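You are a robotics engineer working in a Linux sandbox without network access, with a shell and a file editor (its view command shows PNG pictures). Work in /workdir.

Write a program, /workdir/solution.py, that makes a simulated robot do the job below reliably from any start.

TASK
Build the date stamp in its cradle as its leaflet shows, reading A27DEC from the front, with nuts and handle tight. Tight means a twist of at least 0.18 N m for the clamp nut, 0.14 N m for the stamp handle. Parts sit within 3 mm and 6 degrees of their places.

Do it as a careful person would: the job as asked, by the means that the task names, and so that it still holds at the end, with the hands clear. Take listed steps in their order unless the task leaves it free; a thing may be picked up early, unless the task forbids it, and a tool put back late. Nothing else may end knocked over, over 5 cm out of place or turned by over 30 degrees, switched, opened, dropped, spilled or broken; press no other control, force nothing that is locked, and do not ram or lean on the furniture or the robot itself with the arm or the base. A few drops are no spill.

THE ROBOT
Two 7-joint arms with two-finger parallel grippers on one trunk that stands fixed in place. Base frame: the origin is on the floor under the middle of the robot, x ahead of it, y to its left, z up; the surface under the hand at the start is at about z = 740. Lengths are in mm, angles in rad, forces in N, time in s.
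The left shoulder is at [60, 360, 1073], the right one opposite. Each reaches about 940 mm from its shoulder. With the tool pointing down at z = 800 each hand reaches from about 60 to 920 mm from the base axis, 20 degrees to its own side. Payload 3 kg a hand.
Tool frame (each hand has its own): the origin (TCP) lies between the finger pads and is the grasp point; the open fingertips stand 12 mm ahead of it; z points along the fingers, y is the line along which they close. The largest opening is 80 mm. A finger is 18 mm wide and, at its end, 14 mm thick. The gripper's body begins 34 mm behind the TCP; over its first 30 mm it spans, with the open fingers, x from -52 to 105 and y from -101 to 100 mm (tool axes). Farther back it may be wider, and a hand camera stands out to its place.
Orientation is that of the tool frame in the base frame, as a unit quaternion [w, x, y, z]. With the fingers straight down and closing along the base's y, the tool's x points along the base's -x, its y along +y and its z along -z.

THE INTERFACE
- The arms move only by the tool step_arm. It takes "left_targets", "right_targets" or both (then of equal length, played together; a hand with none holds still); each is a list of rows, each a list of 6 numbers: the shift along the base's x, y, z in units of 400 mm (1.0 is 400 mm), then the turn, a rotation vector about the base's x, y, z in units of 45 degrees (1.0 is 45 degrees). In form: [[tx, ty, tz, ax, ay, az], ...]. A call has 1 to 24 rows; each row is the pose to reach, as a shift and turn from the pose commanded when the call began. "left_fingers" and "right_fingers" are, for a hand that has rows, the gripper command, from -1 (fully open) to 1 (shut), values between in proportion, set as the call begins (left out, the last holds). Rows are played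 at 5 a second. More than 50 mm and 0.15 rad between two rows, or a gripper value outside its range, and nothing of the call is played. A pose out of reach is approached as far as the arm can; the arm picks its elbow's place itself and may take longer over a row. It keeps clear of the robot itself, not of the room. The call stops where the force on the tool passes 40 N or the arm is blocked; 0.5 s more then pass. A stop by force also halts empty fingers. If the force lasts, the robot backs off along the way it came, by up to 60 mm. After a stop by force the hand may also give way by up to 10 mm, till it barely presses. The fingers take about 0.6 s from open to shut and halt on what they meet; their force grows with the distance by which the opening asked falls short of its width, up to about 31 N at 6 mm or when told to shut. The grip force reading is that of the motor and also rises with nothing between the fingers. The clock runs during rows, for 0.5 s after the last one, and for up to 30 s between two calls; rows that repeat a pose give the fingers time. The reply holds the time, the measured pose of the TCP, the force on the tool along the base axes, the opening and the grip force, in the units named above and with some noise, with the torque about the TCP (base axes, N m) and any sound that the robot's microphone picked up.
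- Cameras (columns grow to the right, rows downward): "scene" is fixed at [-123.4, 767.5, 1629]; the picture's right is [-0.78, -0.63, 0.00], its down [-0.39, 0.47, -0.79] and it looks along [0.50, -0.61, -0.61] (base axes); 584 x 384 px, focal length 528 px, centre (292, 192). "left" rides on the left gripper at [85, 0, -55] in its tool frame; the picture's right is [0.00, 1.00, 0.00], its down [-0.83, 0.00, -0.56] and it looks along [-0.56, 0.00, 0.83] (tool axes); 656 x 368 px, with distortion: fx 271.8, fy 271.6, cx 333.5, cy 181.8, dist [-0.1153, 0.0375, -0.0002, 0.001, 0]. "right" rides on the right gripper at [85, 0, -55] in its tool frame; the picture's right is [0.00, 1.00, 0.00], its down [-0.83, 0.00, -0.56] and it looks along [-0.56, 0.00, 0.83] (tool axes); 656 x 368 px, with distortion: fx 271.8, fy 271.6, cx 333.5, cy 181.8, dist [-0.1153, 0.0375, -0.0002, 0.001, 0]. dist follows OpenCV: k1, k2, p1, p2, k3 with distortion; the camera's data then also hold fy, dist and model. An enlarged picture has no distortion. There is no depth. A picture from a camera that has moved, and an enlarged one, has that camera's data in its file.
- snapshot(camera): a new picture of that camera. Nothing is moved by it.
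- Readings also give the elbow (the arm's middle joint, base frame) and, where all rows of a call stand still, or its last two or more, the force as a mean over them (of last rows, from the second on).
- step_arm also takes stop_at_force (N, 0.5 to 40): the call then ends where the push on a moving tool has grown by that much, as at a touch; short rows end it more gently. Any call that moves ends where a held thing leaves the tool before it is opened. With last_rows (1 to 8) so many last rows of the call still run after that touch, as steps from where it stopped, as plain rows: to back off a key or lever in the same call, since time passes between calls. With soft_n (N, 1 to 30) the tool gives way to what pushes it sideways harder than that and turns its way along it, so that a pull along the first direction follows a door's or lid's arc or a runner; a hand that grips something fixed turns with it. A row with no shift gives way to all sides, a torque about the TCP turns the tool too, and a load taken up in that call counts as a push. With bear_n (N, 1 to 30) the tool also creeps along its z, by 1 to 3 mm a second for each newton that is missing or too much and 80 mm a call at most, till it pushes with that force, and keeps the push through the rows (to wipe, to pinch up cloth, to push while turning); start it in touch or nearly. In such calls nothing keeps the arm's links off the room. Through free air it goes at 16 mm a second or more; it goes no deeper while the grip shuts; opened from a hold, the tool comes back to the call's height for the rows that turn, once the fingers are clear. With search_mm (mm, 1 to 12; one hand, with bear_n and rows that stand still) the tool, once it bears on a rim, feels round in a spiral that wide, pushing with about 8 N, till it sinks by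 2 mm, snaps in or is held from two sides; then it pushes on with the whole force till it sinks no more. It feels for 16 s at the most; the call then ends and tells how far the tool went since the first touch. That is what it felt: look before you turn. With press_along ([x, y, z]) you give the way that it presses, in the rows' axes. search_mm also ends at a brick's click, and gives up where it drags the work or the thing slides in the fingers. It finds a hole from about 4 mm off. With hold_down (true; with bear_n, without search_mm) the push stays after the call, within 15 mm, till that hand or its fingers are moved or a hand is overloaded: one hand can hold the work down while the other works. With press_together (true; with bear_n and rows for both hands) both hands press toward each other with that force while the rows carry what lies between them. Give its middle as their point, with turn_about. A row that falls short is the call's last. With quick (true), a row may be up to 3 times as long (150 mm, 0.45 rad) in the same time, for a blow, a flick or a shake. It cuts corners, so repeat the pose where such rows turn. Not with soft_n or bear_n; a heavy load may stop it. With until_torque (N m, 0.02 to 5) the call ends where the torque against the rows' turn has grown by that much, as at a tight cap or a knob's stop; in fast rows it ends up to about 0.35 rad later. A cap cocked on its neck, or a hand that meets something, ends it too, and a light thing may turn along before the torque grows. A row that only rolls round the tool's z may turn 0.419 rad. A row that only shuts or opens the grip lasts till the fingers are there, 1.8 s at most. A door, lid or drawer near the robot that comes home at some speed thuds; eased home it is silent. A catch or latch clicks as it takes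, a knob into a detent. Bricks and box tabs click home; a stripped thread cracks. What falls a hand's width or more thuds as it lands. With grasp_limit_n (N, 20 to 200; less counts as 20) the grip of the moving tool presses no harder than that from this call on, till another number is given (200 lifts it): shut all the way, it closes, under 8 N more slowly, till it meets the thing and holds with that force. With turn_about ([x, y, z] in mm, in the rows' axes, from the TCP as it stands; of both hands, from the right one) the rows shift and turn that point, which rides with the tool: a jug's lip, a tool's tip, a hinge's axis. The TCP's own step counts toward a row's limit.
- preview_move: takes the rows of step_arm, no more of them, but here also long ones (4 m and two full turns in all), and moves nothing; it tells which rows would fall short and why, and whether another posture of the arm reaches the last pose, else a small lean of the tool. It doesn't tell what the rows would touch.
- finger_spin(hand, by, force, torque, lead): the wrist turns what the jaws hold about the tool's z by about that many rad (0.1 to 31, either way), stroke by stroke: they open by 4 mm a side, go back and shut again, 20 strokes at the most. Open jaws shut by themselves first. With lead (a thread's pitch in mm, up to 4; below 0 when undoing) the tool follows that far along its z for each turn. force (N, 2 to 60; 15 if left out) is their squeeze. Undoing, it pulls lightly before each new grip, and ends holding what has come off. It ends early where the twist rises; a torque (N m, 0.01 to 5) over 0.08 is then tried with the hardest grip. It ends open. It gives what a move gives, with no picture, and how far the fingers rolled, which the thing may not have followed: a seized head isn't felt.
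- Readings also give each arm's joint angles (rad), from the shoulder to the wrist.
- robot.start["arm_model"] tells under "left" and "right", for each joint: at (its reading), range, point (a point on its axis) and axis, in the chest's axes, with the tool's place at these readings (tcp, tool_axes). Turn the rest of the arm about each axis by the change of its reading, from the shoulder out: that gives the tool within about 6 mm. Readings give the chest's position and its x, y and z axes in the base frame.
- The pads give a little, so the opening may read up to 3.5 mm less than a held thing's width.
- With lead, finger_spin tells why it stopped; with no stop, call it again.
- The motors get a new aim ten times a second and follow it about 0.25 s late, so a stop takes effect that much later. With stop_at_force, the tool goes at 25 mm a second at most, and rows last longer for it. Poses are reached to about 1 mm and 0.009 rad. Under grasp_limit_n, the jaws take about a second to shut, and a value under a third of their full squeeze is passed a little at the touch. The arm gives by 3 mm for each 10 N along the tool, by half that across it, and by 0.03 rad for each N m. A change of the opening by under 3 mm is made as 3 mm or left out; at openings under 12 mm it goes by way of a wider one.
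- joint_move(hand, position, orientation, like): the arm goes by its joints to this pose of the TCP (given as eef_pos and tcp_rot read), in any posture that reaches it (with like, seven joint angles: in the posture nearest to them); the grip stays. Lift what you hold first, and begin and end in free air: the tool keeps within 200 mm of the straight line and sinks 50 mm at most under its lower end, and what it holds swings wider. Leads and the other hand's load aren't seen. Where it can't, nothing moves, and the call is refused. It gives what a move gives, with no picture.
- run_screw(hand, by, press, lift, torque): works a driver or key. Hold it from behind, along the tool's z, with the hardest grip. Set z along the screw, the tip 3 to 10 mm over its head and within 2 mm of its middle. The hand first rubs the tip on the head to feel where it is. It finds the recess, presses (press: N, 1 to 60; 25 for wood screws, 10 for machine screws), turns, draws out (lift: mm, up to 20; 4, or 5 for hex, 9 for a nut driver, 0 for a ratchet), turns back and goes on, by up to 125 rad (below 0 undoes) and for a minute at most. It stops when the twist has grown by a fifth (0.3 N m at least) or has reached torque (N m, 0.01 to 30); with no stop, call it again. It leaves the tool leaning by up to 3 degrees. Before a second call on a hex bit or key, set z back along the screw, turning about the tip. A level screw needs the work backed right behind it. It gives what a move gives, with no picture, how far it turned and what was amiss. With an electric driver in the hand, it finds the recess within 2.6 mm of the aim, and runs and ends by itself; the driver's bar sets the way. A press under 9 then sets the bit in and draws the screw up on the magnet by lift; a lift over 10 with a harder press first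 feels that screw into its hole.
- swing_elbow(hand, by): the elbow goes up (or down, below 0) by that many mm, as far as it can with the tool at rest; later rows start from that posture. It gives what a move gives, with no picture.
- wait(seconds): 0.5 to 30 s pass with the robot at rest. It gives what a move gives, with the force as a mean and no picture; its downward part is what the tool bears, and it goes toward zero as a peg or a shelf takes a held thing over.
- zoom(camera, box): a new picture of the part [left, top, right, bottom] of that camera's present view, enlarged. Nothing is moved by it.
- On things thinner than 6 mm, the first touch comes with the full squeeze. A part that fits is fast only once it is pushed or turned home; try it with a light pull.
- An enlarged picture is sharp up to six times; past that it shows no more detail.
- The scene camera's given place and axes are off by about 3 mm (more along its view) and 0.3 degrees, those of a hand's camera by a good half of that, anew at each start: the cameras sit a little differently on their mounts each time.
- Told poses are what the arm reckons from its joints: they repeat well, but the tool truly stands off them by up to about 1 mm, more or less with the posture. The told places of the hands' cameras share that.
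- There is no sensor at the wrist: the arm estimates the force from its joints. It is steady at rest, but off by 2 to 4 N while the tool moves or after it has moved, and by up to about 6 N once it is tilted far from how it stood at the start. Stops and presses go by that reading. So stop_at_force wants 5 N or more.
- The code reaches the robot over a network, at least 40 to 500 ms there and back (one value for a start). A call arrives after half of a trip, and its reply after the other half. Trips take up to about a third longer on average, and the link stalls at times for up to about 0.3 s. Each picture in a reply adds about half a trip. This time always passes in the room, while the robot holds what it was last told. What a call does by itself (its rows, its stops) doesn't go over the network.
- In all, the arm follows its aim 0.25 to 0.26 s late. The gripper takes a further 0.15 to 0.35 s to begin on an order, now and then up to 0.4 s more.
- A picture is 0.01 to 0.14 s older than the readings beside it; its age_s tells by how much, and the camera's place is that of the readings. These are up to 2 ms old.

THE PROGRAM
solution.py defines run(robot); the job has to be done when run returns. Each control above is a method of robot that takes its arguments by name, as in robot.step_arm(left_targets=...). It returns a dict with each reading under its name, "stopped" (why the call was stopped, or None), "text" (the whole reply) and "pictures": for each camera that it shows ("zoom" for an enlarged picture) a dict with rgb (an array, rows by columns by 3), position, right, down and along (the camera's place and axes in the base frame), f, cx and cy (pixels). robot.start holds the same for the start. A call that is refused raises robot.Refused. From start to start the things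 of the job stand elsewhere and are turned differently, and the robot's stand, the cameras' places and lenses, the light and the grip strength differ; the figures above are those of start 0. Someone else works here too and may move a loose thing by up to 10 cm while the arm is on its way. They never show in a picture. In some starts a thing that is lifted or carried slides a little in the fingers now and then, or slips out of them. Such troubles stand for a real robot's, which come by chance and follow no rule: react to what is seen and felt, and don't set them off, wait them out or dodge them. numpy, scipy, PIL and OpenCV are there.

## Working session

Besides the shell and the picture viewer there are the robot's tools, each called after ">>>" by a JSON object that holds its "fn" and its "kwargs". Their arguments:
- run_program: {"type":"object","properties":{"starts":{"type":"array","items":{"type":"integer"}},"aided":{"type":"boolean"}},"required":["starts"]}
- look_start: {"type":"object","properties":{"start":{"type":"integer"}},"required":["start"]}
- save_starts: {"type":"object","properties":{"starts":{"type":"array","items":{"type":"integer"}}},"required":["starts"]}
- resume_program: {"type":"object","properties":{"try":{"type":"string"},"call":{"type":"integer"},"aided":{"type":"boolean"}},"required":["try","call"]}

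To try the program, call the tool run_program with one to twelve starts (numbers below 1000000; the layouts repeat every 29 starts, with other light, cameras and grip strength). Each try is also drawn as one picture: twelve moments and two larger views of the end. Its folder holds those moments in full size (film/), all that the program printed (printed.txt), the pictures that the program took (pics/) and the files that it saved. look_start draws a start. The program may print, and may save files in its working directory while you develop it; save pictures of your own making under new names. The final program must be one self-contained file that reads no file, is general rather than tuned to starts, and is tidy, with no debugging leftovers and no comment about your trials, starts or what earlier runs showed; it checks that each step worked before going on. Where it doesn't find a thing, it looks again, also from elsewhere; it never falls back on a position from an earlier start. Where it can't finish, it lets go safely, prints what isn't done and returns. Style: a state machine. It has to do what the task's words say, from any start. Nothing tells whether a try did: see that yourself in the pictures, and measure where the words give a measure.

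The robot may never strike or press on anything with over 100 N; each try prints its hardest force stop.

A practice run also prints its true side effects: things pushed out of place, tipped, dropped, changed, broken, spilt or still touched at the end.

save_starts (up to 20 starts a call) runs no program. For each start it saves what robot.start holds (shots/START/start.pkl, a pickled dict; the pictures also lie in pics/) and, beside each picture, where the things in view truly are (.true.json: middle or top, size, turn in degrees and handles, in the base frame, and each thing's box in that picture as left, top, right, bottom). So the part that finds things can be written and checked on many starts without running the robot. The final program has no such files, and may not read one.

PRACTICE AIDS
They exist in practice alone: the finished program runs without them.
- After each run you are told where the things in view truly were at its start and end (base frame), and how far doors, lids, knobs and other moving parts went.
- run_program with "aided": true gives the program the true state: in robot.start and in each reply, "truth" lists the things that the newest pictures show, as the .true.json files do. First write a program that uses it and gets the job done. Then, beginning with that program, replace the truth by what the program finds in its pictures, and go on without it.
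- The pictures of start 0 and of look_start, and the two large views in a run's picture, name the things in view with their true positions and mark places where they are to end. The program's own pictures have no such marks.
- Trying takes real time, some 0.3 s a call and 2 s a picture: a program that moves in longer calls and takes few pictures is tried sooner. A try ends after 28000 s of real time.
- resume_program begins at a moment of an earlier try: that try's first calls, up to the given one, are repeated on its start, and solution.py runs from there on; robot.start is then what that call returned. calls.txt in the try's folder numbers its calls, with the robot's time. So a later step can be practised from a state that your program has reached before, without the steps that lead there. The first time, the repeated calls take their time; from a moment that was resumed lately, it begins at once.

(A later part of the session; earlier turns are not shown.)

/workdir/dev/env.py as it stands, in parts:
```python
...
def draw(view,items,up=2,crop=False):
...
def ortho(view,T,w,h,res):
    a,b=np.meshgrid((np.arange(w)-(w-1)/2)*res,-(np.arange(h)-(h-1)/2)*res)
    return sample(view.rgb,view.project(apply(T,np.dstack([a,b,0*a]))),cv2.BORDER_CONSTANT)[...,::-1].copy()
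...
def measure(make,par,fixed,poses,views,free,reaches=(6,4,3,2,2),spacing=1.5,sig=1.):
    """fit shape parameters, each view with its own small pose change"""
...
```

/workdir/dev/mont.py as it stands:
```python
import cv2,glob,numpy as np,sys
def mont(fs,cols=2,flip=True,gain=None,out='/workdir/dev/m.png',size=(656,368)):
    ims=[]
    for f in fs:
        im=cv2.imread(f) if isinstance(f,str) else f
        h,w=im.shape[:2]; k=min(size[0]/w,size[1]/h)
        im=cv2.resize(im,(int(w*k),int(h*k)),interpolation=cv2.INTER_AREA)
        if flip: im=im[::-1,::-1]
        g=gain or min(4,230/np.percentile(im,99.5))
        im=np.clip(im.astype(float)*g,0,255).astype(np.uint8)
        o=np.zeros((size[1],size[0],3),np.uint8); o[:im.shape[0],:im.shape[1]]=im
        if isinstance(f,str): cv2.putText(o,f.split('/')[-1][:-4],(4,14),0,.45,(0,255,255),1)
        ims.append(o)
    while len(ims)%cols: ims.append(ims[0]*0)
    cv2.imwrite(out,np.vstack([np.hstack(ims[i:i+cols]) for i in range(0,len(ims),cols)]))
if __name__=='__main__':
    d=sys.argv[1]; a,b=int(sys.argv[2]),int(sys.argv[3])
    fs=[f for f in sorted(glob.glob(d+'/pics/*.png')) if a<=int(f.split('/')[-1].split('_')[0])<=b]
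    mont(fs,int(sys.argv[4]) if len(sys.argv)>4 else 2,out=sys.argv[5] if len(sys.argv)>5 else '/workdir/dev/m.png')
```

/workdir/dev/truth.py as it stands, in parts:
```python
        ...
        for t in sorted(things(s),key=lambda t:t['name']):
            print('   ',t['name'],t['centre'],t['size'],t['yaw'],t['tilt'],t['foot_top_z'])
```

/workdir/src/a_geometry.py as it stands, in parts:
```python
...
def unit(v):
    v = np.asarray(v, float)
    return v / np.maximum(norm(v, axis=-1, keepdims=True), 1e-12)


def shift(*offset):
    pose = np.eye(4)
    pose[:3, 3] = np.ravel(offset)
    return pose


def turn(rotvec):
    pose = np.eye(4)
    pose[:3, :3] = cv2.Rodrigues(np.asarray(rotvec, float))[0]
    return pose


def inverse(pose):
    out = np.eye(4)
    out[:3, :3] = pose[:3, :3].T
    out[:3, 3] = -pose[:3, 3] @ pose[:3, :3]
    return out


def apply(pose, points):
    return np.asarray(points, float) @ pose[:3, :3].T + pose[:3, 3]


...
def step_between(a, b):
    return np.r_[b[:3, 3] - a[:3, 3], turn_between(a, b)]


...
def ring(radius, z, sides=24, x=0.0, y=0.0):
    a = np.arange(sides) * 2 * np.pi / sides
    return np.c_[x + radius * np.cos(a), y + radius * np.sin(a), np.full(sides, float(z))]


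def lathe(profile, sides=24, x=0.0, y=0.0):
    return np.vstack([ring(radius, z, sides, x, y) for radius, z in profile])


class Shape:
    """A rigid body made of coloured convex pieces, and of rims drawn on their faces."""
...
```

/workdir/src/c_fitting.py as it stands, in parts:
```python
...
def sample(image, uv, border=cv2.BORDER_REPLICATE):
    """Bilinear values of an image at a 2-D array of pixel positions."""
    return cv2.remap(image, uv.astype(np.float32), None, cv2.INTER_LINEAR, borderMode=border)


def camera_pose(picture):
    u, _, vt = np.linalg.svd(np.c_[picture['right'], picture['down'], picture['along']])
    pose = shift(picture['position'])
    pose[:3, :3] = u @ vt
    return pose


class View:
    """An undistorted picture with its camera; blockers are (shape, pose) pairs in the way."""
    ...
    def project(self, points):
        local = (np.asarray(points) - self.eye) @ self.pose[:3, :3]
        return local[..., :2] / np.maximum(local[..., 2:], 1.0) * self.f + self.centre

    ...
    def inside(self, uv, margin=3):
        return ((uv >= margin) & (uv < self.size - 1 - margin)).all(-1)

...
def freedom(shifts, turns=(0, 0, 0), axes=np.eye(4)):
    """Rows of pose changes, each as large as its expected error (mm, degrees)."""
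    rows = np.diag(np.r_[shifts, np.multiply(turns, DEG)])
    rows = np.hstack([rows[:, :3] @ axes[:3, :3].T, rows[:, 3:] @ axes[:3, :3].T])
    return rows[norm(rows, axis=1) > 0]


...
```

View /workdir/dev/m.png

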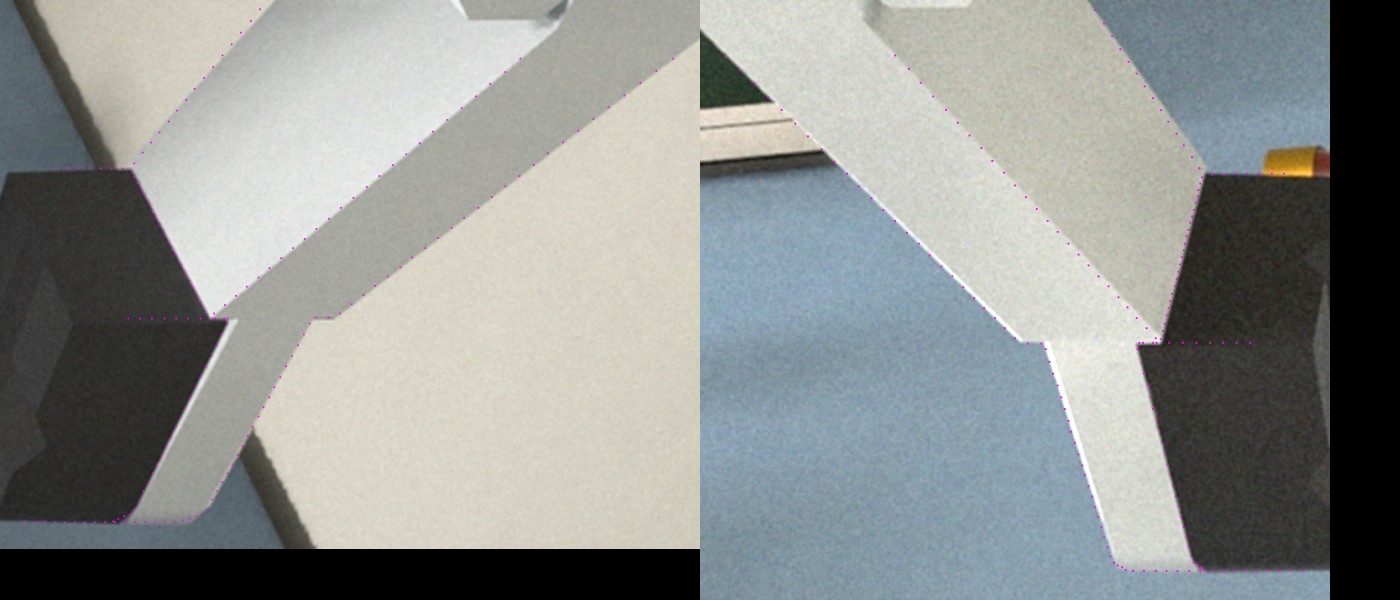

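```bash
cd /workdir && cat > dev/g5.py <<'EOF'
from env import *
d=pickle.load(open('runs/006_start0/geo.pkl','rb'))
MOUNT,cal=pickle.load(open('dev/cal0.pkl','rb'))
def vs(tag): return [View(e['c'],camera_pose(e['c'])@inverse(MOUNT)@cal[e['h'],'cam']) for e in d if e['tag']==tag]
def frame(L,W,H,wi,ch,pitch,dv,dvt,ex,ech,sx,sr,sh,st,zb):
    P=[]
    for s in (-1,1):
        P.append((np.vstack([box((-L,L),(s*wi,s*W),(zb,H-2.5)),box((-L,L),(s*(wi+ch),s*W),(H,))]),'steel'))
        P.append((np.vstack([box((s*ex,s*L),(-wi,wi),(zb,H-2.5)),box((s*(ex+ech),s*L),(-wi,wi),(H,))]),'steel'))
        P.append((lathe([(sr,H-1),(sr,sh-1),(st,sh)],16,s*sx),'stud'))
    for k in range(-2,3):
        P.append((np.vstack([box((k*pitch-dv,k*pitch+dv),(-wi,wi),(zb,H-2.5)),box((k*pitch-dvt,k*pitch+dvt),(-wi,wi),(H,))]),'steel'))
    return P,[]
def typ(a,b,H,fa,fb,fh,z0): return [(box((-a,a),(-b,b),(fh,H)),'white'),(box((-fa,fa),(-fb,fb),(z0,fh)),'black')],[]
def nut(R,H,r,h,hr,z0): return [(lathe([(R,h),(R,H)],12),'black'),(lathe([(r,z0),(r,h)],24),'black')],[ring(hr,H)]
def handle(r0,z0,r1,r2,z2,r3,z3,r4,z4,z5,r6,z6,hr):
    pr=[(r1,z0),(r2,z2),(r3,z3),(r4,z4)]
    return [(lathe([(r0,0),(r0,z0)]),'brass')]+[(lathe(pr[i:i+2]),'red') for i in range(2)]+[(lathe([(r3,z3),(r4,z4),(r4,z5),(r6,z6)]),'red')],[ring(hr,0)]
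def cover(L,W,H,sr,sh,st,hx,hr): return [(box((-L,L),(-W,W),(0,H)),'clear'),(lathe([(sr,H),(sr,sh-1),(st,sh)],16),'stud')],[ring(hr,H,24,s*hx) for s in (-1,1)]
jobs={'frame':(frame,dict(L=86,W=20,H=17,wi=12.4,ch=1,pitch=19,dv=1.2,dvt=.6,ex=56,ech=.6,sx=74,sr=4,sh=44,st=3.2,zb=0),['L'],shift(476,-179,740)@turn(81*DEG*Z),(.3,.3,1)),
'two':(typ,dict(a=8,b=12,H=32,fa=6.5,fb=9,fh=6,z0=0),['H'],shift(520,26,740)@turn(-26*DEG*Z),(.3,.3,1)),
'nut':(nut,dict(R=13.5,H=18,r=7.5,h=6,hr=4.2,z0=0),['H'],shift(628,-234,740)@turn((-110+15)*DEG*Z),(.3,.3,12)),
'handle':(handle,dict(r0=11,z0=11,r1=10,r2=7.5,z2=24,r3=8.5,z3=36,r4=17,z4=48,z5=65,r6=10,z6=73,hr=4.2),['z6'],shift(790,-415,755)@turn(-95*DEG*Z)@turn(84*DEG*Y)@shift(0,0,-36.5),(1,1,4)),
'cover':(cover,dict(L=86,W=18,H=6,sr=4,sh=17,st=3.2,hx=74,hr=5),['L'],shift(557,-459,759)@turn(113*DEG*Z)@turn(-7*DEG*Y)@shift(0,0,-8.5),(2,2,1))}
ims=[]
for k in sys.argv[1:]:
    make,par,fixed,T0,tf=jobs[k]; views=vs(k); sp=1.5 if k in('frame','cover') else .7
    sh=Shape(*make(**par),spacing=spacing if 0 else sp)
    T,s=fit(sh,T0,views,freedom((2,2,2),tf)); print(k,step_between(T0,T),s)
    sh,P,p=measure(make,par,fixed,[T]*len(views),views,freedom((.5,.5,.5),(.2,.2,.2)),spacing=sp,reaches=(6,4,3,2,2) if sp>1 else (12,8,4,3,2))
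    print(np.array([step_between(T0,b)[:3] for b in P]).T)
    ims+=[draw(views[i],[(sh,P[i])],crop=True) for i in ((6,7) if k=='frame' else (1,2))]
mont(ims,2,size=(800,400),gain=1)
EOF
python3 dev/g5.py frame two nut handle cover
```

```text
frame [-0.11  0.01 -1.39  0.   -0.    0.  ] 0.5720870859259564
W=19.96(0.01) H=17.66(0.09) wi=12.37(0.01) ch=0.84(0.02) pitch=19.51(0.01) dv=1.21(0.02) dvt=0.66(0.01) ex=57.26(0.07) ech=-0.69(0.07) sx=73.07(0.03) sr=3.97(0.02) sh=45.69(0.11) st=3.00(0.03) zb=1.52(0.10)
support [0.74 0.6  0.68 0.61 0.61 0.63 0.82 0.66 0.68 0.71]
[[-0.12 -0.49 -0.45 -0.24 -0.25  0.06 -0.12 -0.52 -0.33 -0.58]
 [-0.01  0.28  0.22 -0.16 -0.18  0.51 -0.23  0.37 -0.12  0.26]
 [-1.34 -1.51 -1.34 -1.28 -1.09 -1.16 -1.7  -1.49 -1.4  -1.37]]
two [ 0.86  0.49  0.94  0.   -0.    0.01] 0.570164652202387
a=7.97(0.01) b=11.83(0.01) fa=7.15(0.03) fb=8.69(0.04) fh=8.35(0.04) z0=1.39(0.06)
support [0.77 0.82 0.8  0.8  0.67]
[[1.13 1.41 0.96 0.79 1.26]
 [0.46 0.6  0.63 0.22 0.29]
 [0.66 0.91 1.03 1.23 1.31]]
nut [ 0.34 -0.05 -0.16  0.   -0.   -0.03] 0.5447184689161518
R=13.29(0.02) r=8.14(0.21) h=5.39(0.06) hr=4.34(0.02) z0=-0.06(0.20)
support [0.47 0.63 0.6  0.53]
[[ 0.35  0.44  0.22  0.25]
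 [-0.26 -0.28  0.05 -0.1 ]
 [-0.01 -0.11 -0.18 -0.21]]
handle [-0.33  0.57  0.68  0.01 -0.    0.01] 0.4653663367254029
r0=11.24(0.03) z0=12.04(0.03) r1=11.25(0.05) r2=7.49(0.06) z2=23.08(0.24) r3=9.15(0.11) z3=36.06(0.22) r4=16.70(0.02) z4=47.78(0.11) z5=66.07(0.07) r6=7.99(0.12) hr=4.03(0.14)
support [0.6  0.6  0.68 0.63]
[[-0.18 -0.07 -0.62 -0.24]
 [ 0.57  0.59  0.67  0.83]
 [ 0.43  0.38  0.97  0.27]]
cover [-0.11 -0.34  0.64  0.01 -0.03 -0.01] 0.46520902019023286
W=17.94(0.03) H=6.59(0.11) sr=2.65(0.19) sh=16.60(0.20) st=3.00(0.09) hx=73.40(0.11) hr=4.82(0.07)
support [0.58 0.53 0.44 0.5 ]
[[-0.18 -0.4  -0.26 -0.21]
 [-0.35 -0.2  -0.26 -0.32]
 [ 1.08  0.53  0.6   0.7 ]]
```

View /workdir/dev/m.png

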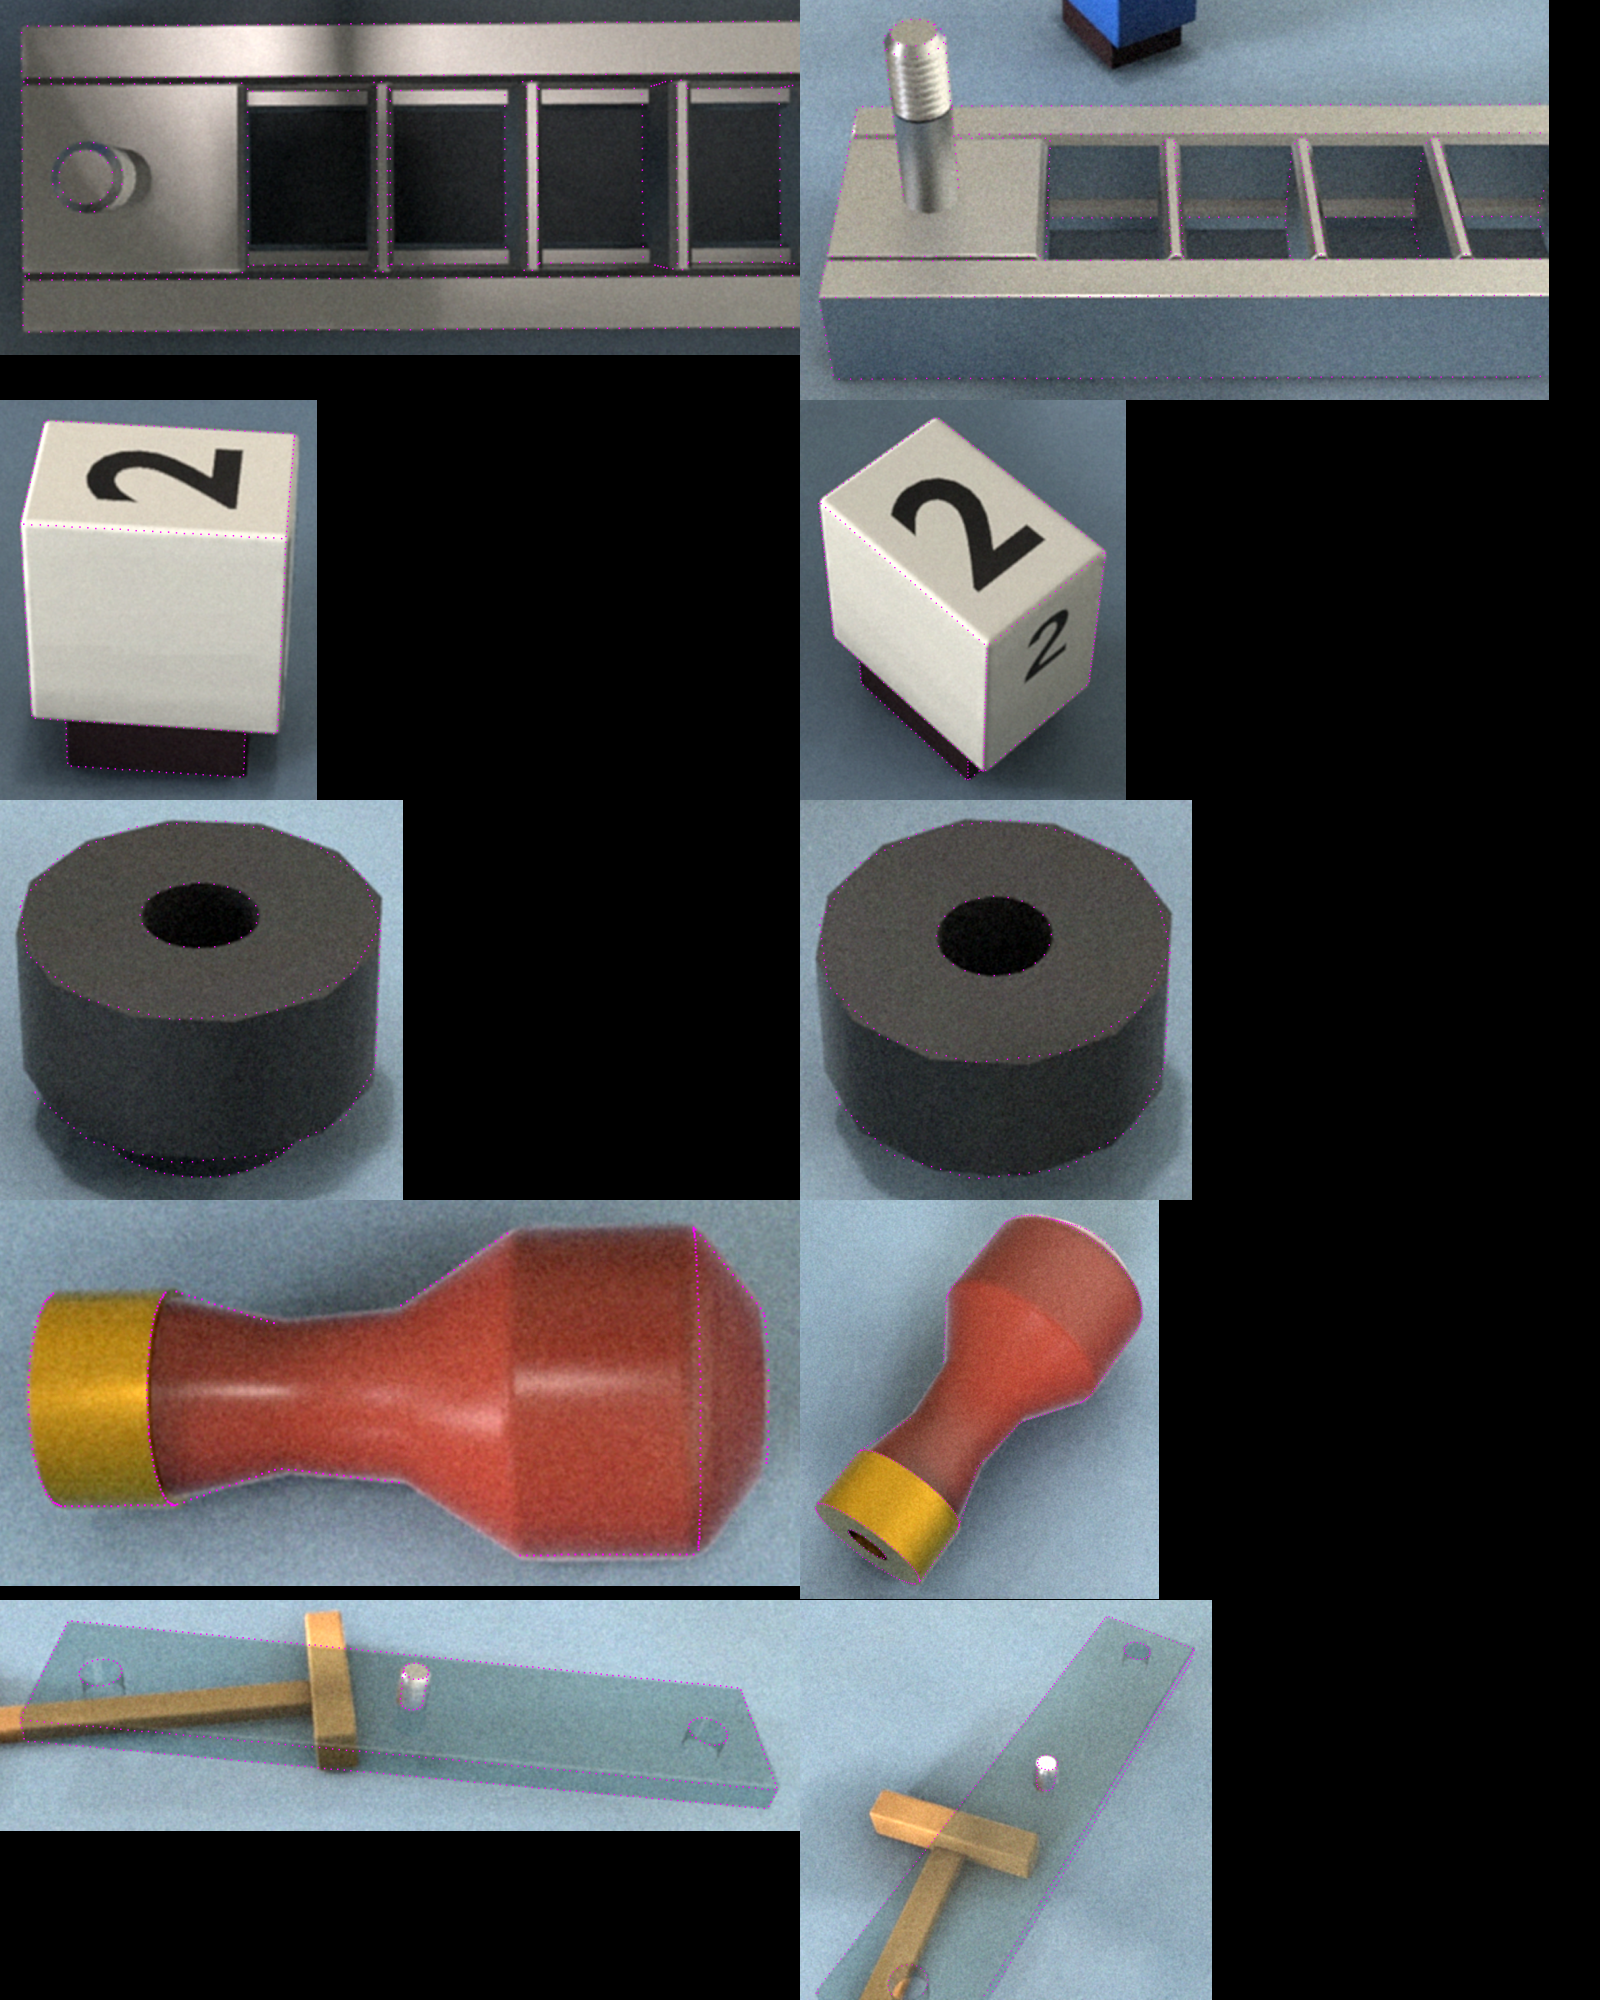

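```bash
cd /workdir && cat > src/b_models.py <<'EOF'
# ---------------------------------------------------------------------------
# The parts. Each one's origin is the middle of its underside, with z up;
# x runs along the stamp from left to right as it is read.
# ---------------------------------------------------------------------------

TEXT = 'A27DEC'
SLOT_PITCH = 19.5
STUD_X = 73.0
POCKET_Z = 20.8      # underside of the frame, over the underside of the cradle
TYPE_Z = -4.0        # underside of a set type, over the underside of the frame
TYPE_HEIGHT = 32.0
FRAME_HEIGHT = 16.0
FRAME_STUD_TOP = 44.0
COVER_Z = TYPE_Z + TYPE_HEIGHT
COVER_THICKNESS = 6.0
COVER_STUD_TOP = 16.6
NUT_HEIGHT = 18.0


def cradle_shape():
    def wall(xs, ys, top_xs, top_ys):
        return np.vstack([box(xs, ys, (11, 25.3)), box(top_xs, top_ys, (31,))]), 'green'

    pieces = [(box((-114.5, 114.5), (-41.7, 41.7), (1.5, 12)), 'green')]
    for s in (-1, 1):
        xs = (s * 64.2, s * 86.7)
        pieces.append((box(xs, (-20.5, 20.5), (11, POCKET_Z)), 'green'))
        pieces.append(wall((s * 86.7, s * 94.2), (-27, 27), (s * 88.6, s * 94.2), (-27, 27)))
        for t in (-1, 1):
            pieces.append(wall(xs, (t * 20.5, t * 27), xs, (t * 22.4, t * 27)))
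            pieces.append((lathe([(3.5, 11), (3.5, 14.2)], 12, s * 106.2, t * 33), 'stud'))
    return Shape(pieces, spacing=2.0)


def frame_shape():
    def bar(xs, ys, top_xs, top_ys):
        return np.vstack([box(xs, ys, (0, 13.5)), box(top_xs, top_ys, (FRAME_HEIGHT,))]), 'steel'

    pieces, inner = [], (-12.4, 12.4)
    for s in (-1, 1):
        pieces.append(bar((-86, 86), (s * 12.4, s * 20), (-86, 86), (s * 13.2, s * 20)))
        pieces.append(bar((s * 57.2, s * 86), inner, (s * 57.9, s * 86), inner))
        pieces.append((lathe([(4, 15), (4, 43), (3, FRAME_STUD_TOP)], 16, s * STUD_X), 'stud'))
    for x in np.arange(-2, 3) * SLOT_PITCH:
        pieces.append(bar((x - 1.25, x + 1.25), inner, (x - 0.65, x + 0.65), inner))
    return Shape(pieces)


def type_shape(colour):
    return Shape([(box((-7.95, 7.95), (-11.87, 11.87), (7.2, 31.8)), colour),
                  (box((-7.1, 7.1), (-8.7, 8.7), (0, 7.2)), 'black')], spacing=0.9)


def nut_shape():
    return Shape([(lathe([(13.35, 5.4), (13.35, NUT_HEIGHT)], 12), 'black'),
                  (lathe([(8.1, 0), (8.1, 5.4)]), 'black')],
                 [ring(4.3, NUT_HEIGHT), ring(4.3, 0)], spacing=0.9)


def handle_shape():
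    return Shape([(lathe([(11.25, 0), (11.25, 12)]), 'brass'),
                  (lathe([(11, 12), (7.5, 23)]), 'red'),
                  (lathe([(7.5, 23), (9.1, 36)]), 'red'),
                  (lathe([(9.1, 36), (16.75, 47.8), (16.75, 66), (8, 73)]), 'red')],
                 [ring(4, 0)], spacing=1.4)


def cover_shape():
    return Shape([(box((-86, 86), (-18, 18), (0, COVER_THICKNESS)), 'clear'),
                  (lathe([(3, COVER_THICKNESS), (3, COVER_STUD_TOP)], 16), 'stud')],
                 [ring(4.8, COVER_THICKNESS, 16, x) for x in (-STUD_X, STUD_X)])


def finger_shape():
    """A finger in tool axes, its pad's face at y = 0."""
    def tip(ys):
        return np.vstack([box((-8.62, 8.62), ys, (-6.2, 8.42)), box((-6.5, 6.5), ys, (11.02,))])

    shank = np.vstack([box((-8.62, 8.62), (8.13, 15.7), (-6.2,)),
                       box((-10.74, 10.74), (16.44, 24.15), (-22,))])
    return Shape([(tip((-0.3, 3)), 'vague'), (tip((3, 9.45)), 'black'),
                  (tip((9.45, 14.4)), 'white'), (shank, 'white'),
                  (box((-11.5, 11.5), (12, 28), (-40, -21)), 'vague')], spacing=0.6)


CRADLE, FRAME, COVER = cradle_shape(), frame_shape(), cover_shape()
NUT, HANDLE, FINGER = nut_shape(), handle_shape(), finger_shape()
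TYPES = {colour: type_shape(colour) for colour in ('red', 'white', 'blue')}


def fingers_at(tool, opening):
    return [(FINGER, tool @ turn(Z * a) @ shift(0, opening / 2, 0)) for a in (0, np.pi)]


EOF
cat >> dev/env.py <<'EOF'
SV=[1,3,5,7,8,10,16,17,18,21,22,26]
def load(s): return pickle.load(open(f'/workdir/runs/007_start{s}/sv.pkl','rb'))
GL={'letter a':'A','letter b':'B','letter c':'C','letter d':'D','letter e':'E','figure two':'2','figure three':'3','figure four':'4','figure seven':'7'}
EOF
cat > dev/k1.py <<'EOF'
from env import *
cols={'table':(255,180,120),'red':(0,0,255),'blue':(255,0,0),'white':(255,255,255),'nut':(90,90,90),'frame':(200,0,200),'cover':(255,255,0),'green':(0,200,0),'wood':(0,140,255),'handle':(100,100,255)}
im=np.zeros((700,1500,3),np.uint8); rng=np.random.default_rng(0)
for s in SV:
    d=load(s); b=[t for t in d['truth'] if t['name']=='letter holder'][0]['centre']; C=np.array([b[0]-4,b[1]-264,752.])
    refs={}
    for h in ('left','right'):
        px=[]
        for e in d['shots']:
            if e['tag']=='survey' and e['h']==h:
                v=View(e['c'],camera_pose(e['c'])); P=C+rng.uniform([-200,-500,-12],[130,500,-12],(500,3)); uv=v.project(P); uv=uv[v.inside(uv)]
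                px.append(sample(cv2.GaussianBlur(v.rgb.astype(np.float32),(0,0),1.2),uv[None])[0])
        refs[h]=np.median(np.log(np.vstack(px)+4),0)
    print(s,np.exp(refs['left'])-4,np.exp(refs['right'])-4,v.grain)
    for e in d['shots']:
        if e['tag']!='survey': continue
        v=View(e['c'],camera_pose(e['c'])); L=np.log(cv2.GaussianBlur(v.rgb.astype(np.float32),(0,0),1.2)+4)-refs[e['h']].astype(np.float32)
        S=[('table',C+rng.uniform([-230,-550,-12],[150,550,-12],(60,3))),('green',C+rng.uniform([-20,-55,0],[30,55,0],(15,3)))]
        for t in d['truth']:
            n=t['name']; T=shift(*t['centre'][:2],t['foot_top_z'][1])@turn(t['yaw']*DEG*Z); cor=box((-5.5,5.5),(-9.5,9.5),(0,))
            if n[:8] in('letter a','letter b'): S.append(('red',apply(T,cor)))
            elif n.endswith('type'): S.append(('blue' if n[0]=='l' else 'white',apply(T,cor)))
            elif 'nut' in n: S.append(('nut',apply(T,ring(9,0,5))))
            elif 'frame' in n: S.append(('frame',apply(T,box((-70,-30,0,30,70),(-16.5,16.5),(-28,)))))
            elif 'holder' in n: S.append(('wood',apply(T,box((-70,0,70),(-23,23),(0,)))))
            elif n=='clear cover': S.append(('cover',apply(shift(t['centre'])@turn(t['yaw']*DEG*Z),box((-55,-35,35,55),(-6,6),(-4,)))))
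            elif 'handle' in n: S.append(('handle',t['centre']+rng.uniform(-4,4,(6,3))))
        for n,P in S:
            uv=v.project(P); uv=uv[v.inside(uv)]
            if not len(uv): continue
            for r,g,b_ in sample(L,uv[None])[0]:
                w=b_-r; gg=g-(r+b_)/2; l=(r+g+b_)/3
                cv2.circle(im,(int(480+w*200),int(350-gg*600)),1,cols[n],-1); cv2.circle(im,(int(1230+w*200),int(350-l*200)),1,cols[n],-1)
for x0 in (480,1230):
    for w in np.arange(-2,1.3,.5): im[::6,int(x0+w*200)]=128; cv2.putText(im,'%.1f'%w,(int(x0+w*200),690),0,.4,(255,255,255))
for k in range(-3,4): im[350+k*100,::6]=128; cv2.putText(im,'%.2f'%(-k/6),(0,350+k*100),0,.4,(255,255,255)); cv2.putText(im,'%.1f'%(-k/2),(760,350+k*100),0,.4,(255,255,255))
cv2.imwrite('dev/m.png',im)
EOF
python3 dev/k1.py
```

```text
1 [79.11 88.9  99.74] [67.36 79.29 90.69] 0.018225195
3 [53.39 66.99 78.8 ] [57.73 74.67 88.91] 0.009249353
5 [60.16 72.32 82.74] [55.33 65.29 73.7 ] 0.01176024
7 [70.68 83.04 91.76] [62.51 71.75 78.77] 0.015793823
8 [68.22 78.56 89.71] [57.28 70.69 82.75] 0.01234326
10 [65.2  74.84 93.03] [55.58 69.1  85.02] 0.0125516625
16 [56.42 65.76 72.36] [63.14 73.72 80.64] 0.017916786
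17 [79.03 88.68 99.06] [66.05 74.43 81.12] 0.011559185
18 [ 76.63  91.14 106.65] [73.46 83.48 91.63] 0.008268142
21 [65.88 76.17 89.05] [65.63 79.55 90.41] 0.016562738
22 [75.26 86.68 91.77] [72.06 82.98 89.03] 0.010348439
26 [67.97 76.24 92.3 ] [66.06 75.32 88.49] 0.0073584295
```

View /workdir/dev/m.png

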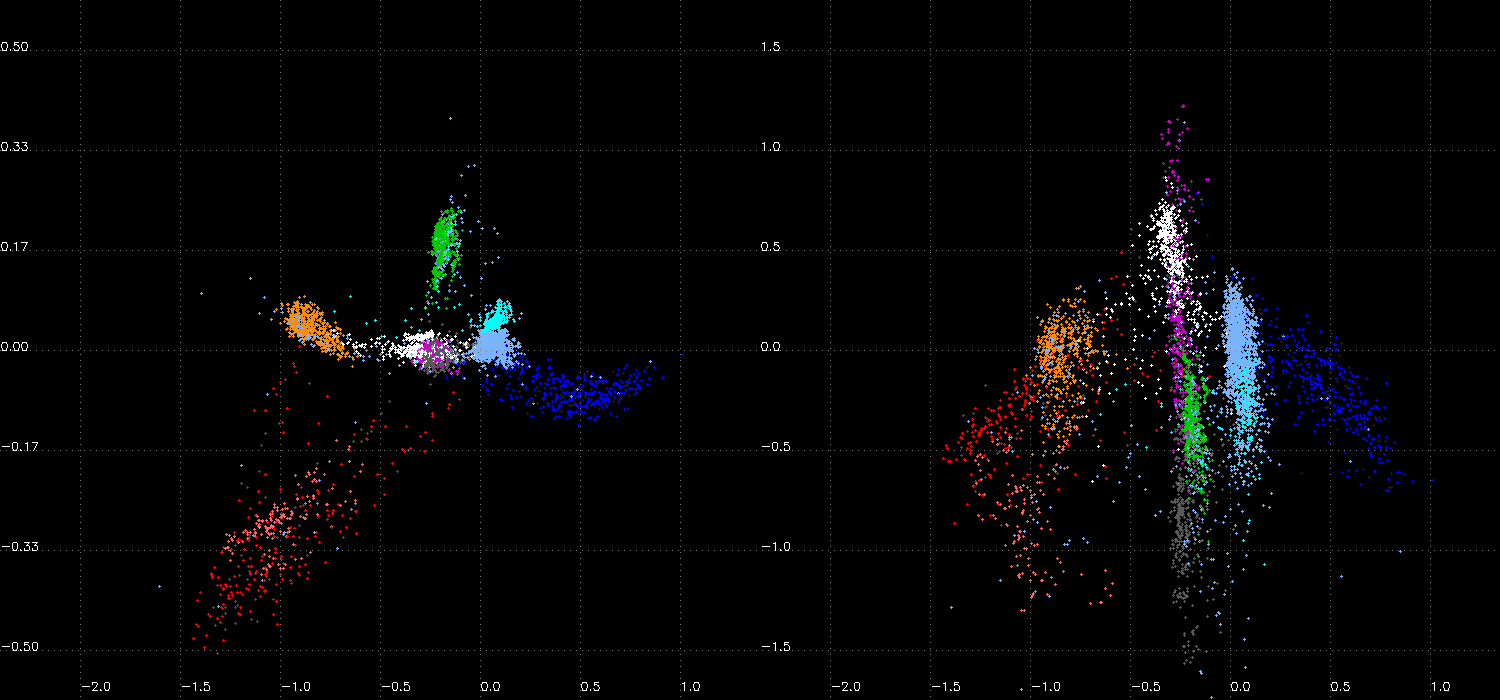

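```bash
cd /workdir && cat > dev/k2.py <<'EOF'
from env import *
ims=[]
for s in [1,10,21,17,7,5]:
    d=load(s); t=[t for t in d['truth'] if t['name']=='clear cover'][0]
    E=[e for e in d['shots'] if e['tag']=='clear cover']
    T=shift(t['centre'])@turn(t['yaw']*DEG*Z)
    for e in E[:1]+E[-1:]:
        v=View(e['c'],camera_pose(e['c'])); ims.append(np.clip(ortho(v,T,440,220,.5)*1.8,0,255).astype(np.uint8))
    e=[x for x in d['shots'] if x['tag']=='survey' and norm(x['c']['position']-e['c']['position'])<3][0]
    v=View(e['c'],camera_pose(e['c'])); o=np.log(cv2.GaussianBlur(ortho(v,T,440,220,.5).astype(np.float32),(0,0),2.5)+4)
    w=o[...,0]-o[...,2]; g=o[...,1]-(o[...,0]+o[...,2])/2
    ims.append(np.clip(np.dstack([(w-np.median(w))*400+128,(g-np.median(g))*700+100,0*g+60]),0,255).astype(np.uint8))
print([t for t in d['truth'] if 'leaf' in t['name']])
mont(ims,3,flip=False,size=(440,220),gain=1)
EOF
python3 dev/k2.py
```

```text
[]
```

View /workdir/dev/m.png

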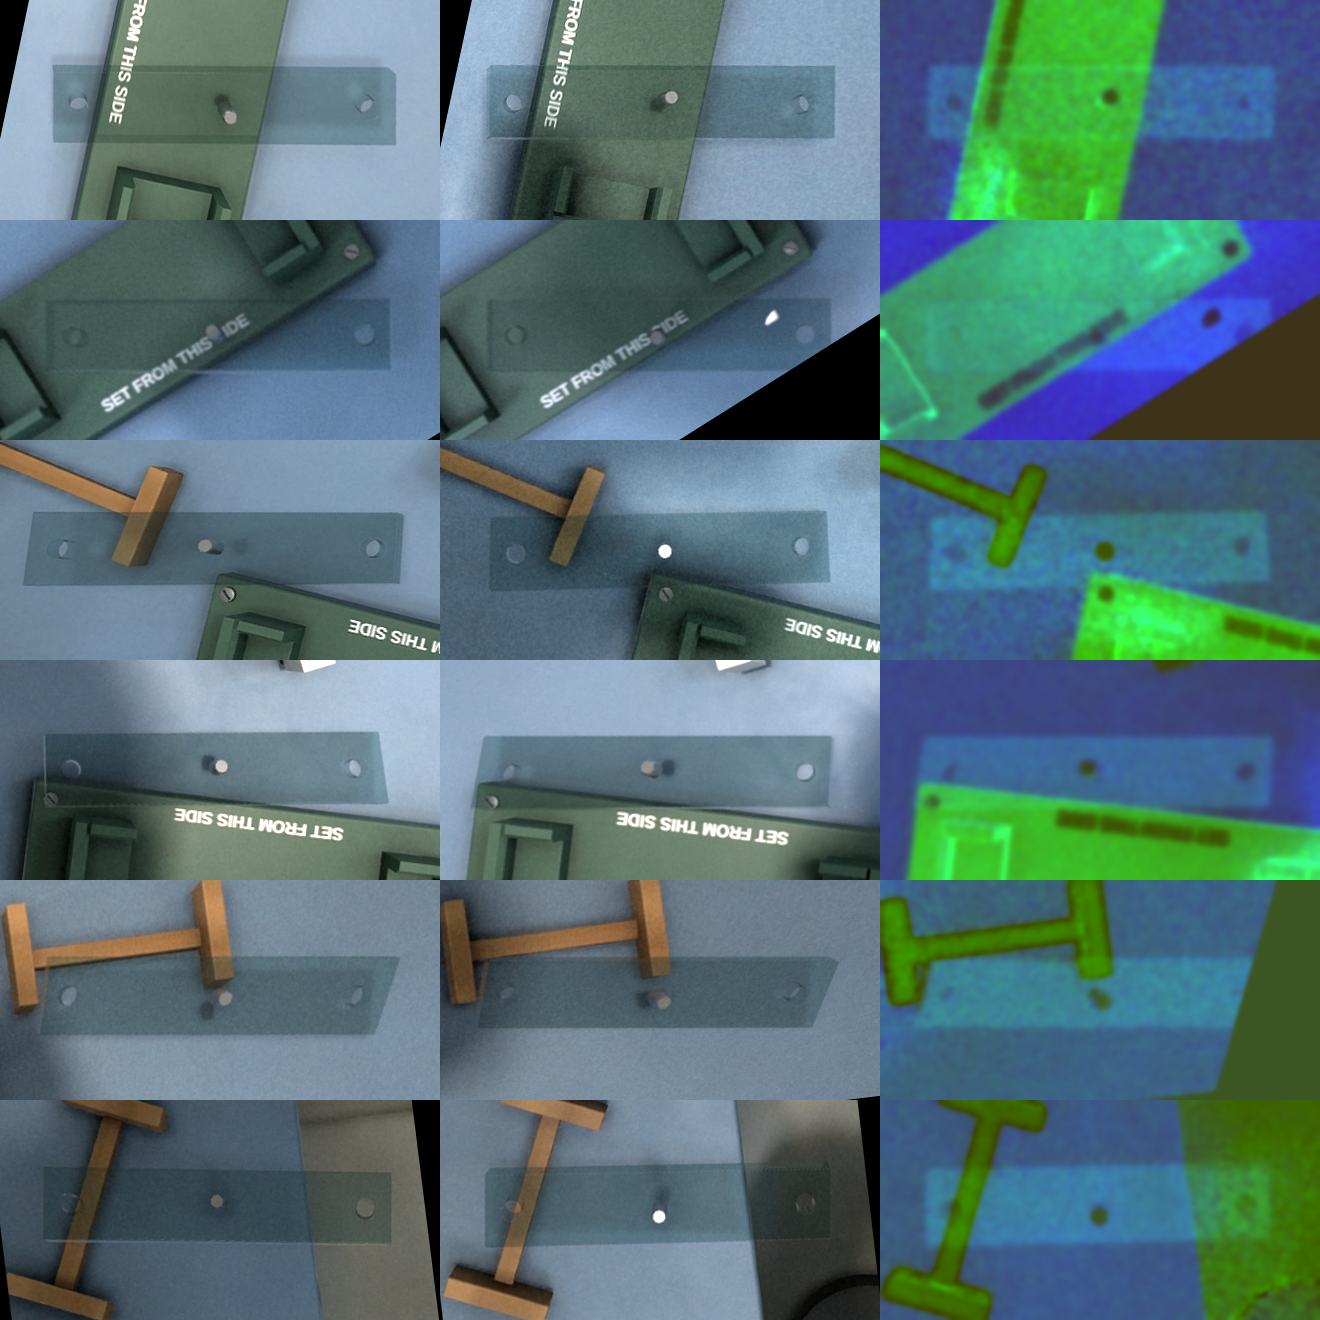

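```bash
cd /workdir && cat > dev/k3.py <<'EOF'
from env import *
acc={};accf={}
for s in SV:
    d=load(s)
    for t in d['truth']:
        if 'leaf' in t['name'] and s in (7,17): print(t)
    for e in d['shots']:
        if e['tag'].endswith(' type'):
            t=[t for t in d['truth'] if t['name']==e['tag']][0]
            if t['tilt']: continue
            g=GL[e['tag'][:-5]]; v=View(e['c'],camera_pose(e['c']))
            T0=shift(*t['centre'][:2],t['foot_top_z'][0])@turn(t['yaw']*DEG*Z)
            T,sup=fit(TYPES['red'],T0,[v],freedom((3,3,1),(0,0,1)))
            o=ortho(v,T@shift(0,0,32),160,240,.1).astype(float)[...,1]
            lo,hi=np.percentile(o[20:-20,15:-15],(3,97)); acc.setdefault(g,[]).append((o-lo)/(hi-lo))
            F=T@shift(0,-12,20)@turn(X*np.pi/2)
            if unit(v.eye-F[:3,3])@F[:3,2]>.25:
                o=ortho(v,F,160,240,.1).astype(float)[...,1]
                lo,hi=np.percentile(o[20:-20,15:-15],(3,97)); accf.setdefault(g,[]).append((o-lo)/(hi-lo))
M={g:np.median(a,0) for g,a in acc.items()}; pickle.dump(M,open('dev/glyphs.pkl','wb'))
im=np.vstack([np.hstack([M[g] for g in 'AB2347CDE']),np.hstack([np.median(accf.get(g,[np.zeros((240,160))]),0) for g in 'AB2347CDE'])])
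im=cv2.cvtColor(np.clip(im*255,0,255).astype(np.uint8),cv2.COLOR_GRAY2BGR); im[::20,::2]=(0,160,0); im[::2,::20]=(0,160,0); im[120::240]=(0,0,255); im[:,80::160]=(0,0,255)
cv2.imwrite('dev/m.png',im)
EOF
time python3 dev/k3.py
```

```text
{'name': 'date stamp leaflet', 'centre': [895.0, 19.0, 873.0], 'size': [420.0, 193.0, 265.0], 'yaw': -80.0, 'tilt': 0, 'foot_top_z': [740.0, 1005.0]}
{'name': 'date stamp leaflet', 'centre': [840.0, 86.0, 873.0], 'size': [420.0, 193.0, 265.0], 'yaw': -95.0, 'tilt': 0, 'foot_top_z': [740.0, 1005.0]}
real	0m3.987s
user	0m3.933s
sys	0m0.175s
```

View /workdir/dev/m.png

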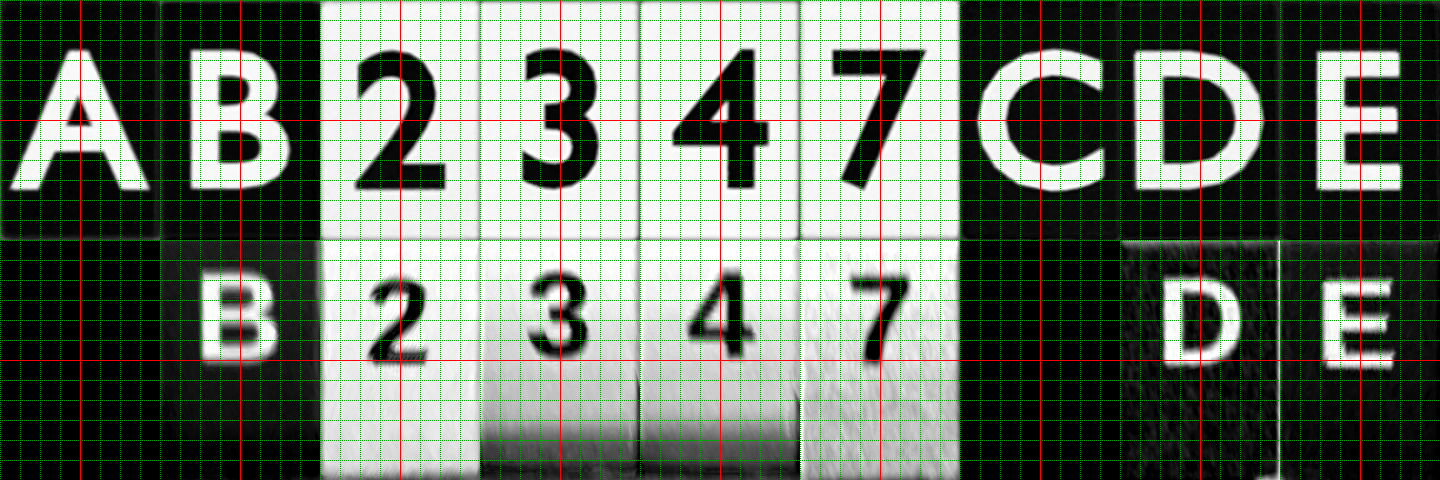

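```bash
cd /workdir && python3 - <<'EOF'
s=open('src/b_models.py').read()
s=s.replace('''NUT_HEIGHT = 18.0
''','''NUT_HEIGHT = 18.0

# Colour of each type, and the strokes of the character on its top.
GLYPHS = {
    'A': ('red', [[(-5.2, -6), (0, 6), (5.2, -6)], [(-3, -1.9), (3, -1.9)]]),
    'B': ('red', [[(-3.6, 0), (1, 0), (3.4, -1.6), (3.4, -4.2), (1, -5.6), (-3.6, -5.6),
                   (-3.6, 5.7), (0.5, 5.7), (2.3, 4.3), (2.3, 1.8), (0.5, 0)]]),
    '2': ('white', [[(-3, 4.5), (-1, 5.7), (1.2, 4.8), (2.2, 2.5), (1.2, -0.5), (-2.6, -5.6),
                     (3.4, -5.6)]]),
    '3': ('white', [[(-2.4, 5.2), (0, 5.8), (2.2, 4.3), (2, 2), (-0.5, 0), (2.3, -1.6),
                     (2.1, -4.3), (-0.3, -5.6), (-2.6, -4.8)]]),
    '4': ('white', [[(2, -5.6), (2, 5.7), (-3.4, -1.4), (3.7, -1.4)]]),
    '7': ('white', [[(-3.6, 5.8), (2.6, 5.8), (-2.3, -5.3)]]),
    'C': ('blue', [[(5, 4.8), (2, 5.8), (-1.5, 5.2), (-4.2, 2.7), (-4.9, 0), (-4.2, -2.7),
                    (-1.5, -5.2), (2, -5.8), (5, -4.8)]]),
    'D': ('blue', [[(-5, 5.7), (0, 5.7), (3.5, 4), (5, 0), (3.5, -4), (0, -5.7), (-5, -5.7),
                    (-5, 5.7)]]),
    'E': ('blue', [[(3, 5.7), (-2.9, 5.7), (-2.9, -5.7), (3, -5.7)], [(-2.9, 0), (2.8, 0)]]),
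}
''')
s=s.replace('''def finger_shape():''','''def rest_shape():
    bars = [box((s * 45, s * 55), (-26, 26), (0, 12)) for s in (-1, 1)]
    return Shape([(points, 'wood') for points in bars + [box((-45, 45), (-4, 4), (0, 5))]])


def leaflet_shape():
    """The leaflet on its stand, with its origin in the middle of its lower edge."""
    return Shape([(np.vstack([box((-210, 210), (0, 193), (0,)),
                              box((-210, 210), (LEAFLET_LEAN,), (265,))]), 'white')], spacing=6)


def glyph_picture(strokes):
    """A character drawn on 14 x 20 mm, at 2 px per mm."""
    canvas = np.zeros((200, 140), np.uint8)
    lines = [np.int32(np.multiply(stroke, (10, -10)) + (70, 100)) for stroke in strokes]
    cv2.polylines(canvas, lines, False, 255, 27)
    return cv2.resize(canvas, (28, 40), interpolation=cv2.INTER_AREA).astype(np.float32)


def finger_shape():''')
s=s.replace('''TYPES = {colour: type_shape(colour) for colour in ('red', 'white', 'blue')}
''','''REST, LEAFLET = rest_shape(), leaflet_shape()
HOLDERS = [Shape([(box((-x, x), (-28, 28), (0, 18)), 'wood')], spacing=3) for x in (100, 80)]
TYPES = {colour: type_shape(colour) for colour in ('red', 'white', 'blue')}
GLYPH_PICTURES = {glyph: glyph_picture(strokes) for glyph, (_, strokes) in GLYPHS.items()}
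''').replace("NUT_HEIGHT = 18.0\n","NUT_HEIGHT = 18.0\nLEAFLET_LEAN = 124.0\n")
open('src/b_models.py','w').write(s)
EOF
cat > dev/k4.py <<'EOF'
from env import *
def lf(lean): return [(np.vstack([box((-210,210),(0,1),(0,)),box((-210,210),(lean,),(265,))]),'white')],[]
def rest(a,b,w,h,sw,sh): return [(box((s*a,s*b),(-w,w),(0,h)),'wood') for s in (-1,1)]+[(box((-a,a),(-sw,sw),(0,sh)),'wood')],[]
for s in (7,17,22):
    d=load(s); t=[t for t in d['truth'] if 'leaf' in t['name']][0]
    T0=shift(*t['centre'][:2],740)@turn(t['yaw']*DEG*Z)@shift(0,-96.5,0)
    c=pickle.load(open(f'shots/{s}/start.pkl','rb'))['pictures']['scene']
    vs=[View(e['c'],camera_pose(e['c'])) for e in d['shots'] if e['tag']=='survey']+[View(c,camera_pose(c))]
    print([(l,round(fit(Shape(*lf(l),spacing=5),T0,vs,freedom((2,2,0),(0,0,.5)))[1],2)) for l in range(100,170,8)])
d=pickle.load(open('runs/006_start0/geo.pkl','rb'))
MOUNT,cal=pickle.load(open('dev/cal0.pkl','rb'))
views=[View(e['c'],camera_pose(e['c'])@inverse(MOUNT)@cal[e['h'],'cam']) for e in d if e['tag']=='cover']
par=dict(a=45,b=55,w=26,h=12,sw=4,sh=5)
T,s=fit(Shape(*rest(**par)),shift(540,-388,740)@turn(-58*DEG*Z),views,freedom((1,1,0),(0,0,1)))
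measure(rest,par,['b'],[T]*4,views,freedom((.5,.5,.5)))
EOF
python3 dev/k4.py
```

```text
[(100, 0.39), (108, 0.4), (116, 0.41), (124, 0.43), (132, 0.45), (140, 0.49), (148, 0.53), (156, 0.55), (164, 0.53)]
[(100, 0.47), (108, 0.53), (116, 0.51), (124, 0.54), (132, 0.59), (140, 0.63), (148, 0.63), (156, 0.52), (164, 0.39)]
[(100, 0.46), (108, 0.47), (116, 0.48), (124, 0.51), (132, 0.52), (140, 0.55), (148, 0.55), (156, 0.51), (164, 0.42)]
a=45.12(0.04) w=25.74(0.07) h=11.52(0.11) sw=4.74(0.03) sh=4.66(0.10)
support [0.59 0.71 0.55 0.67]
```

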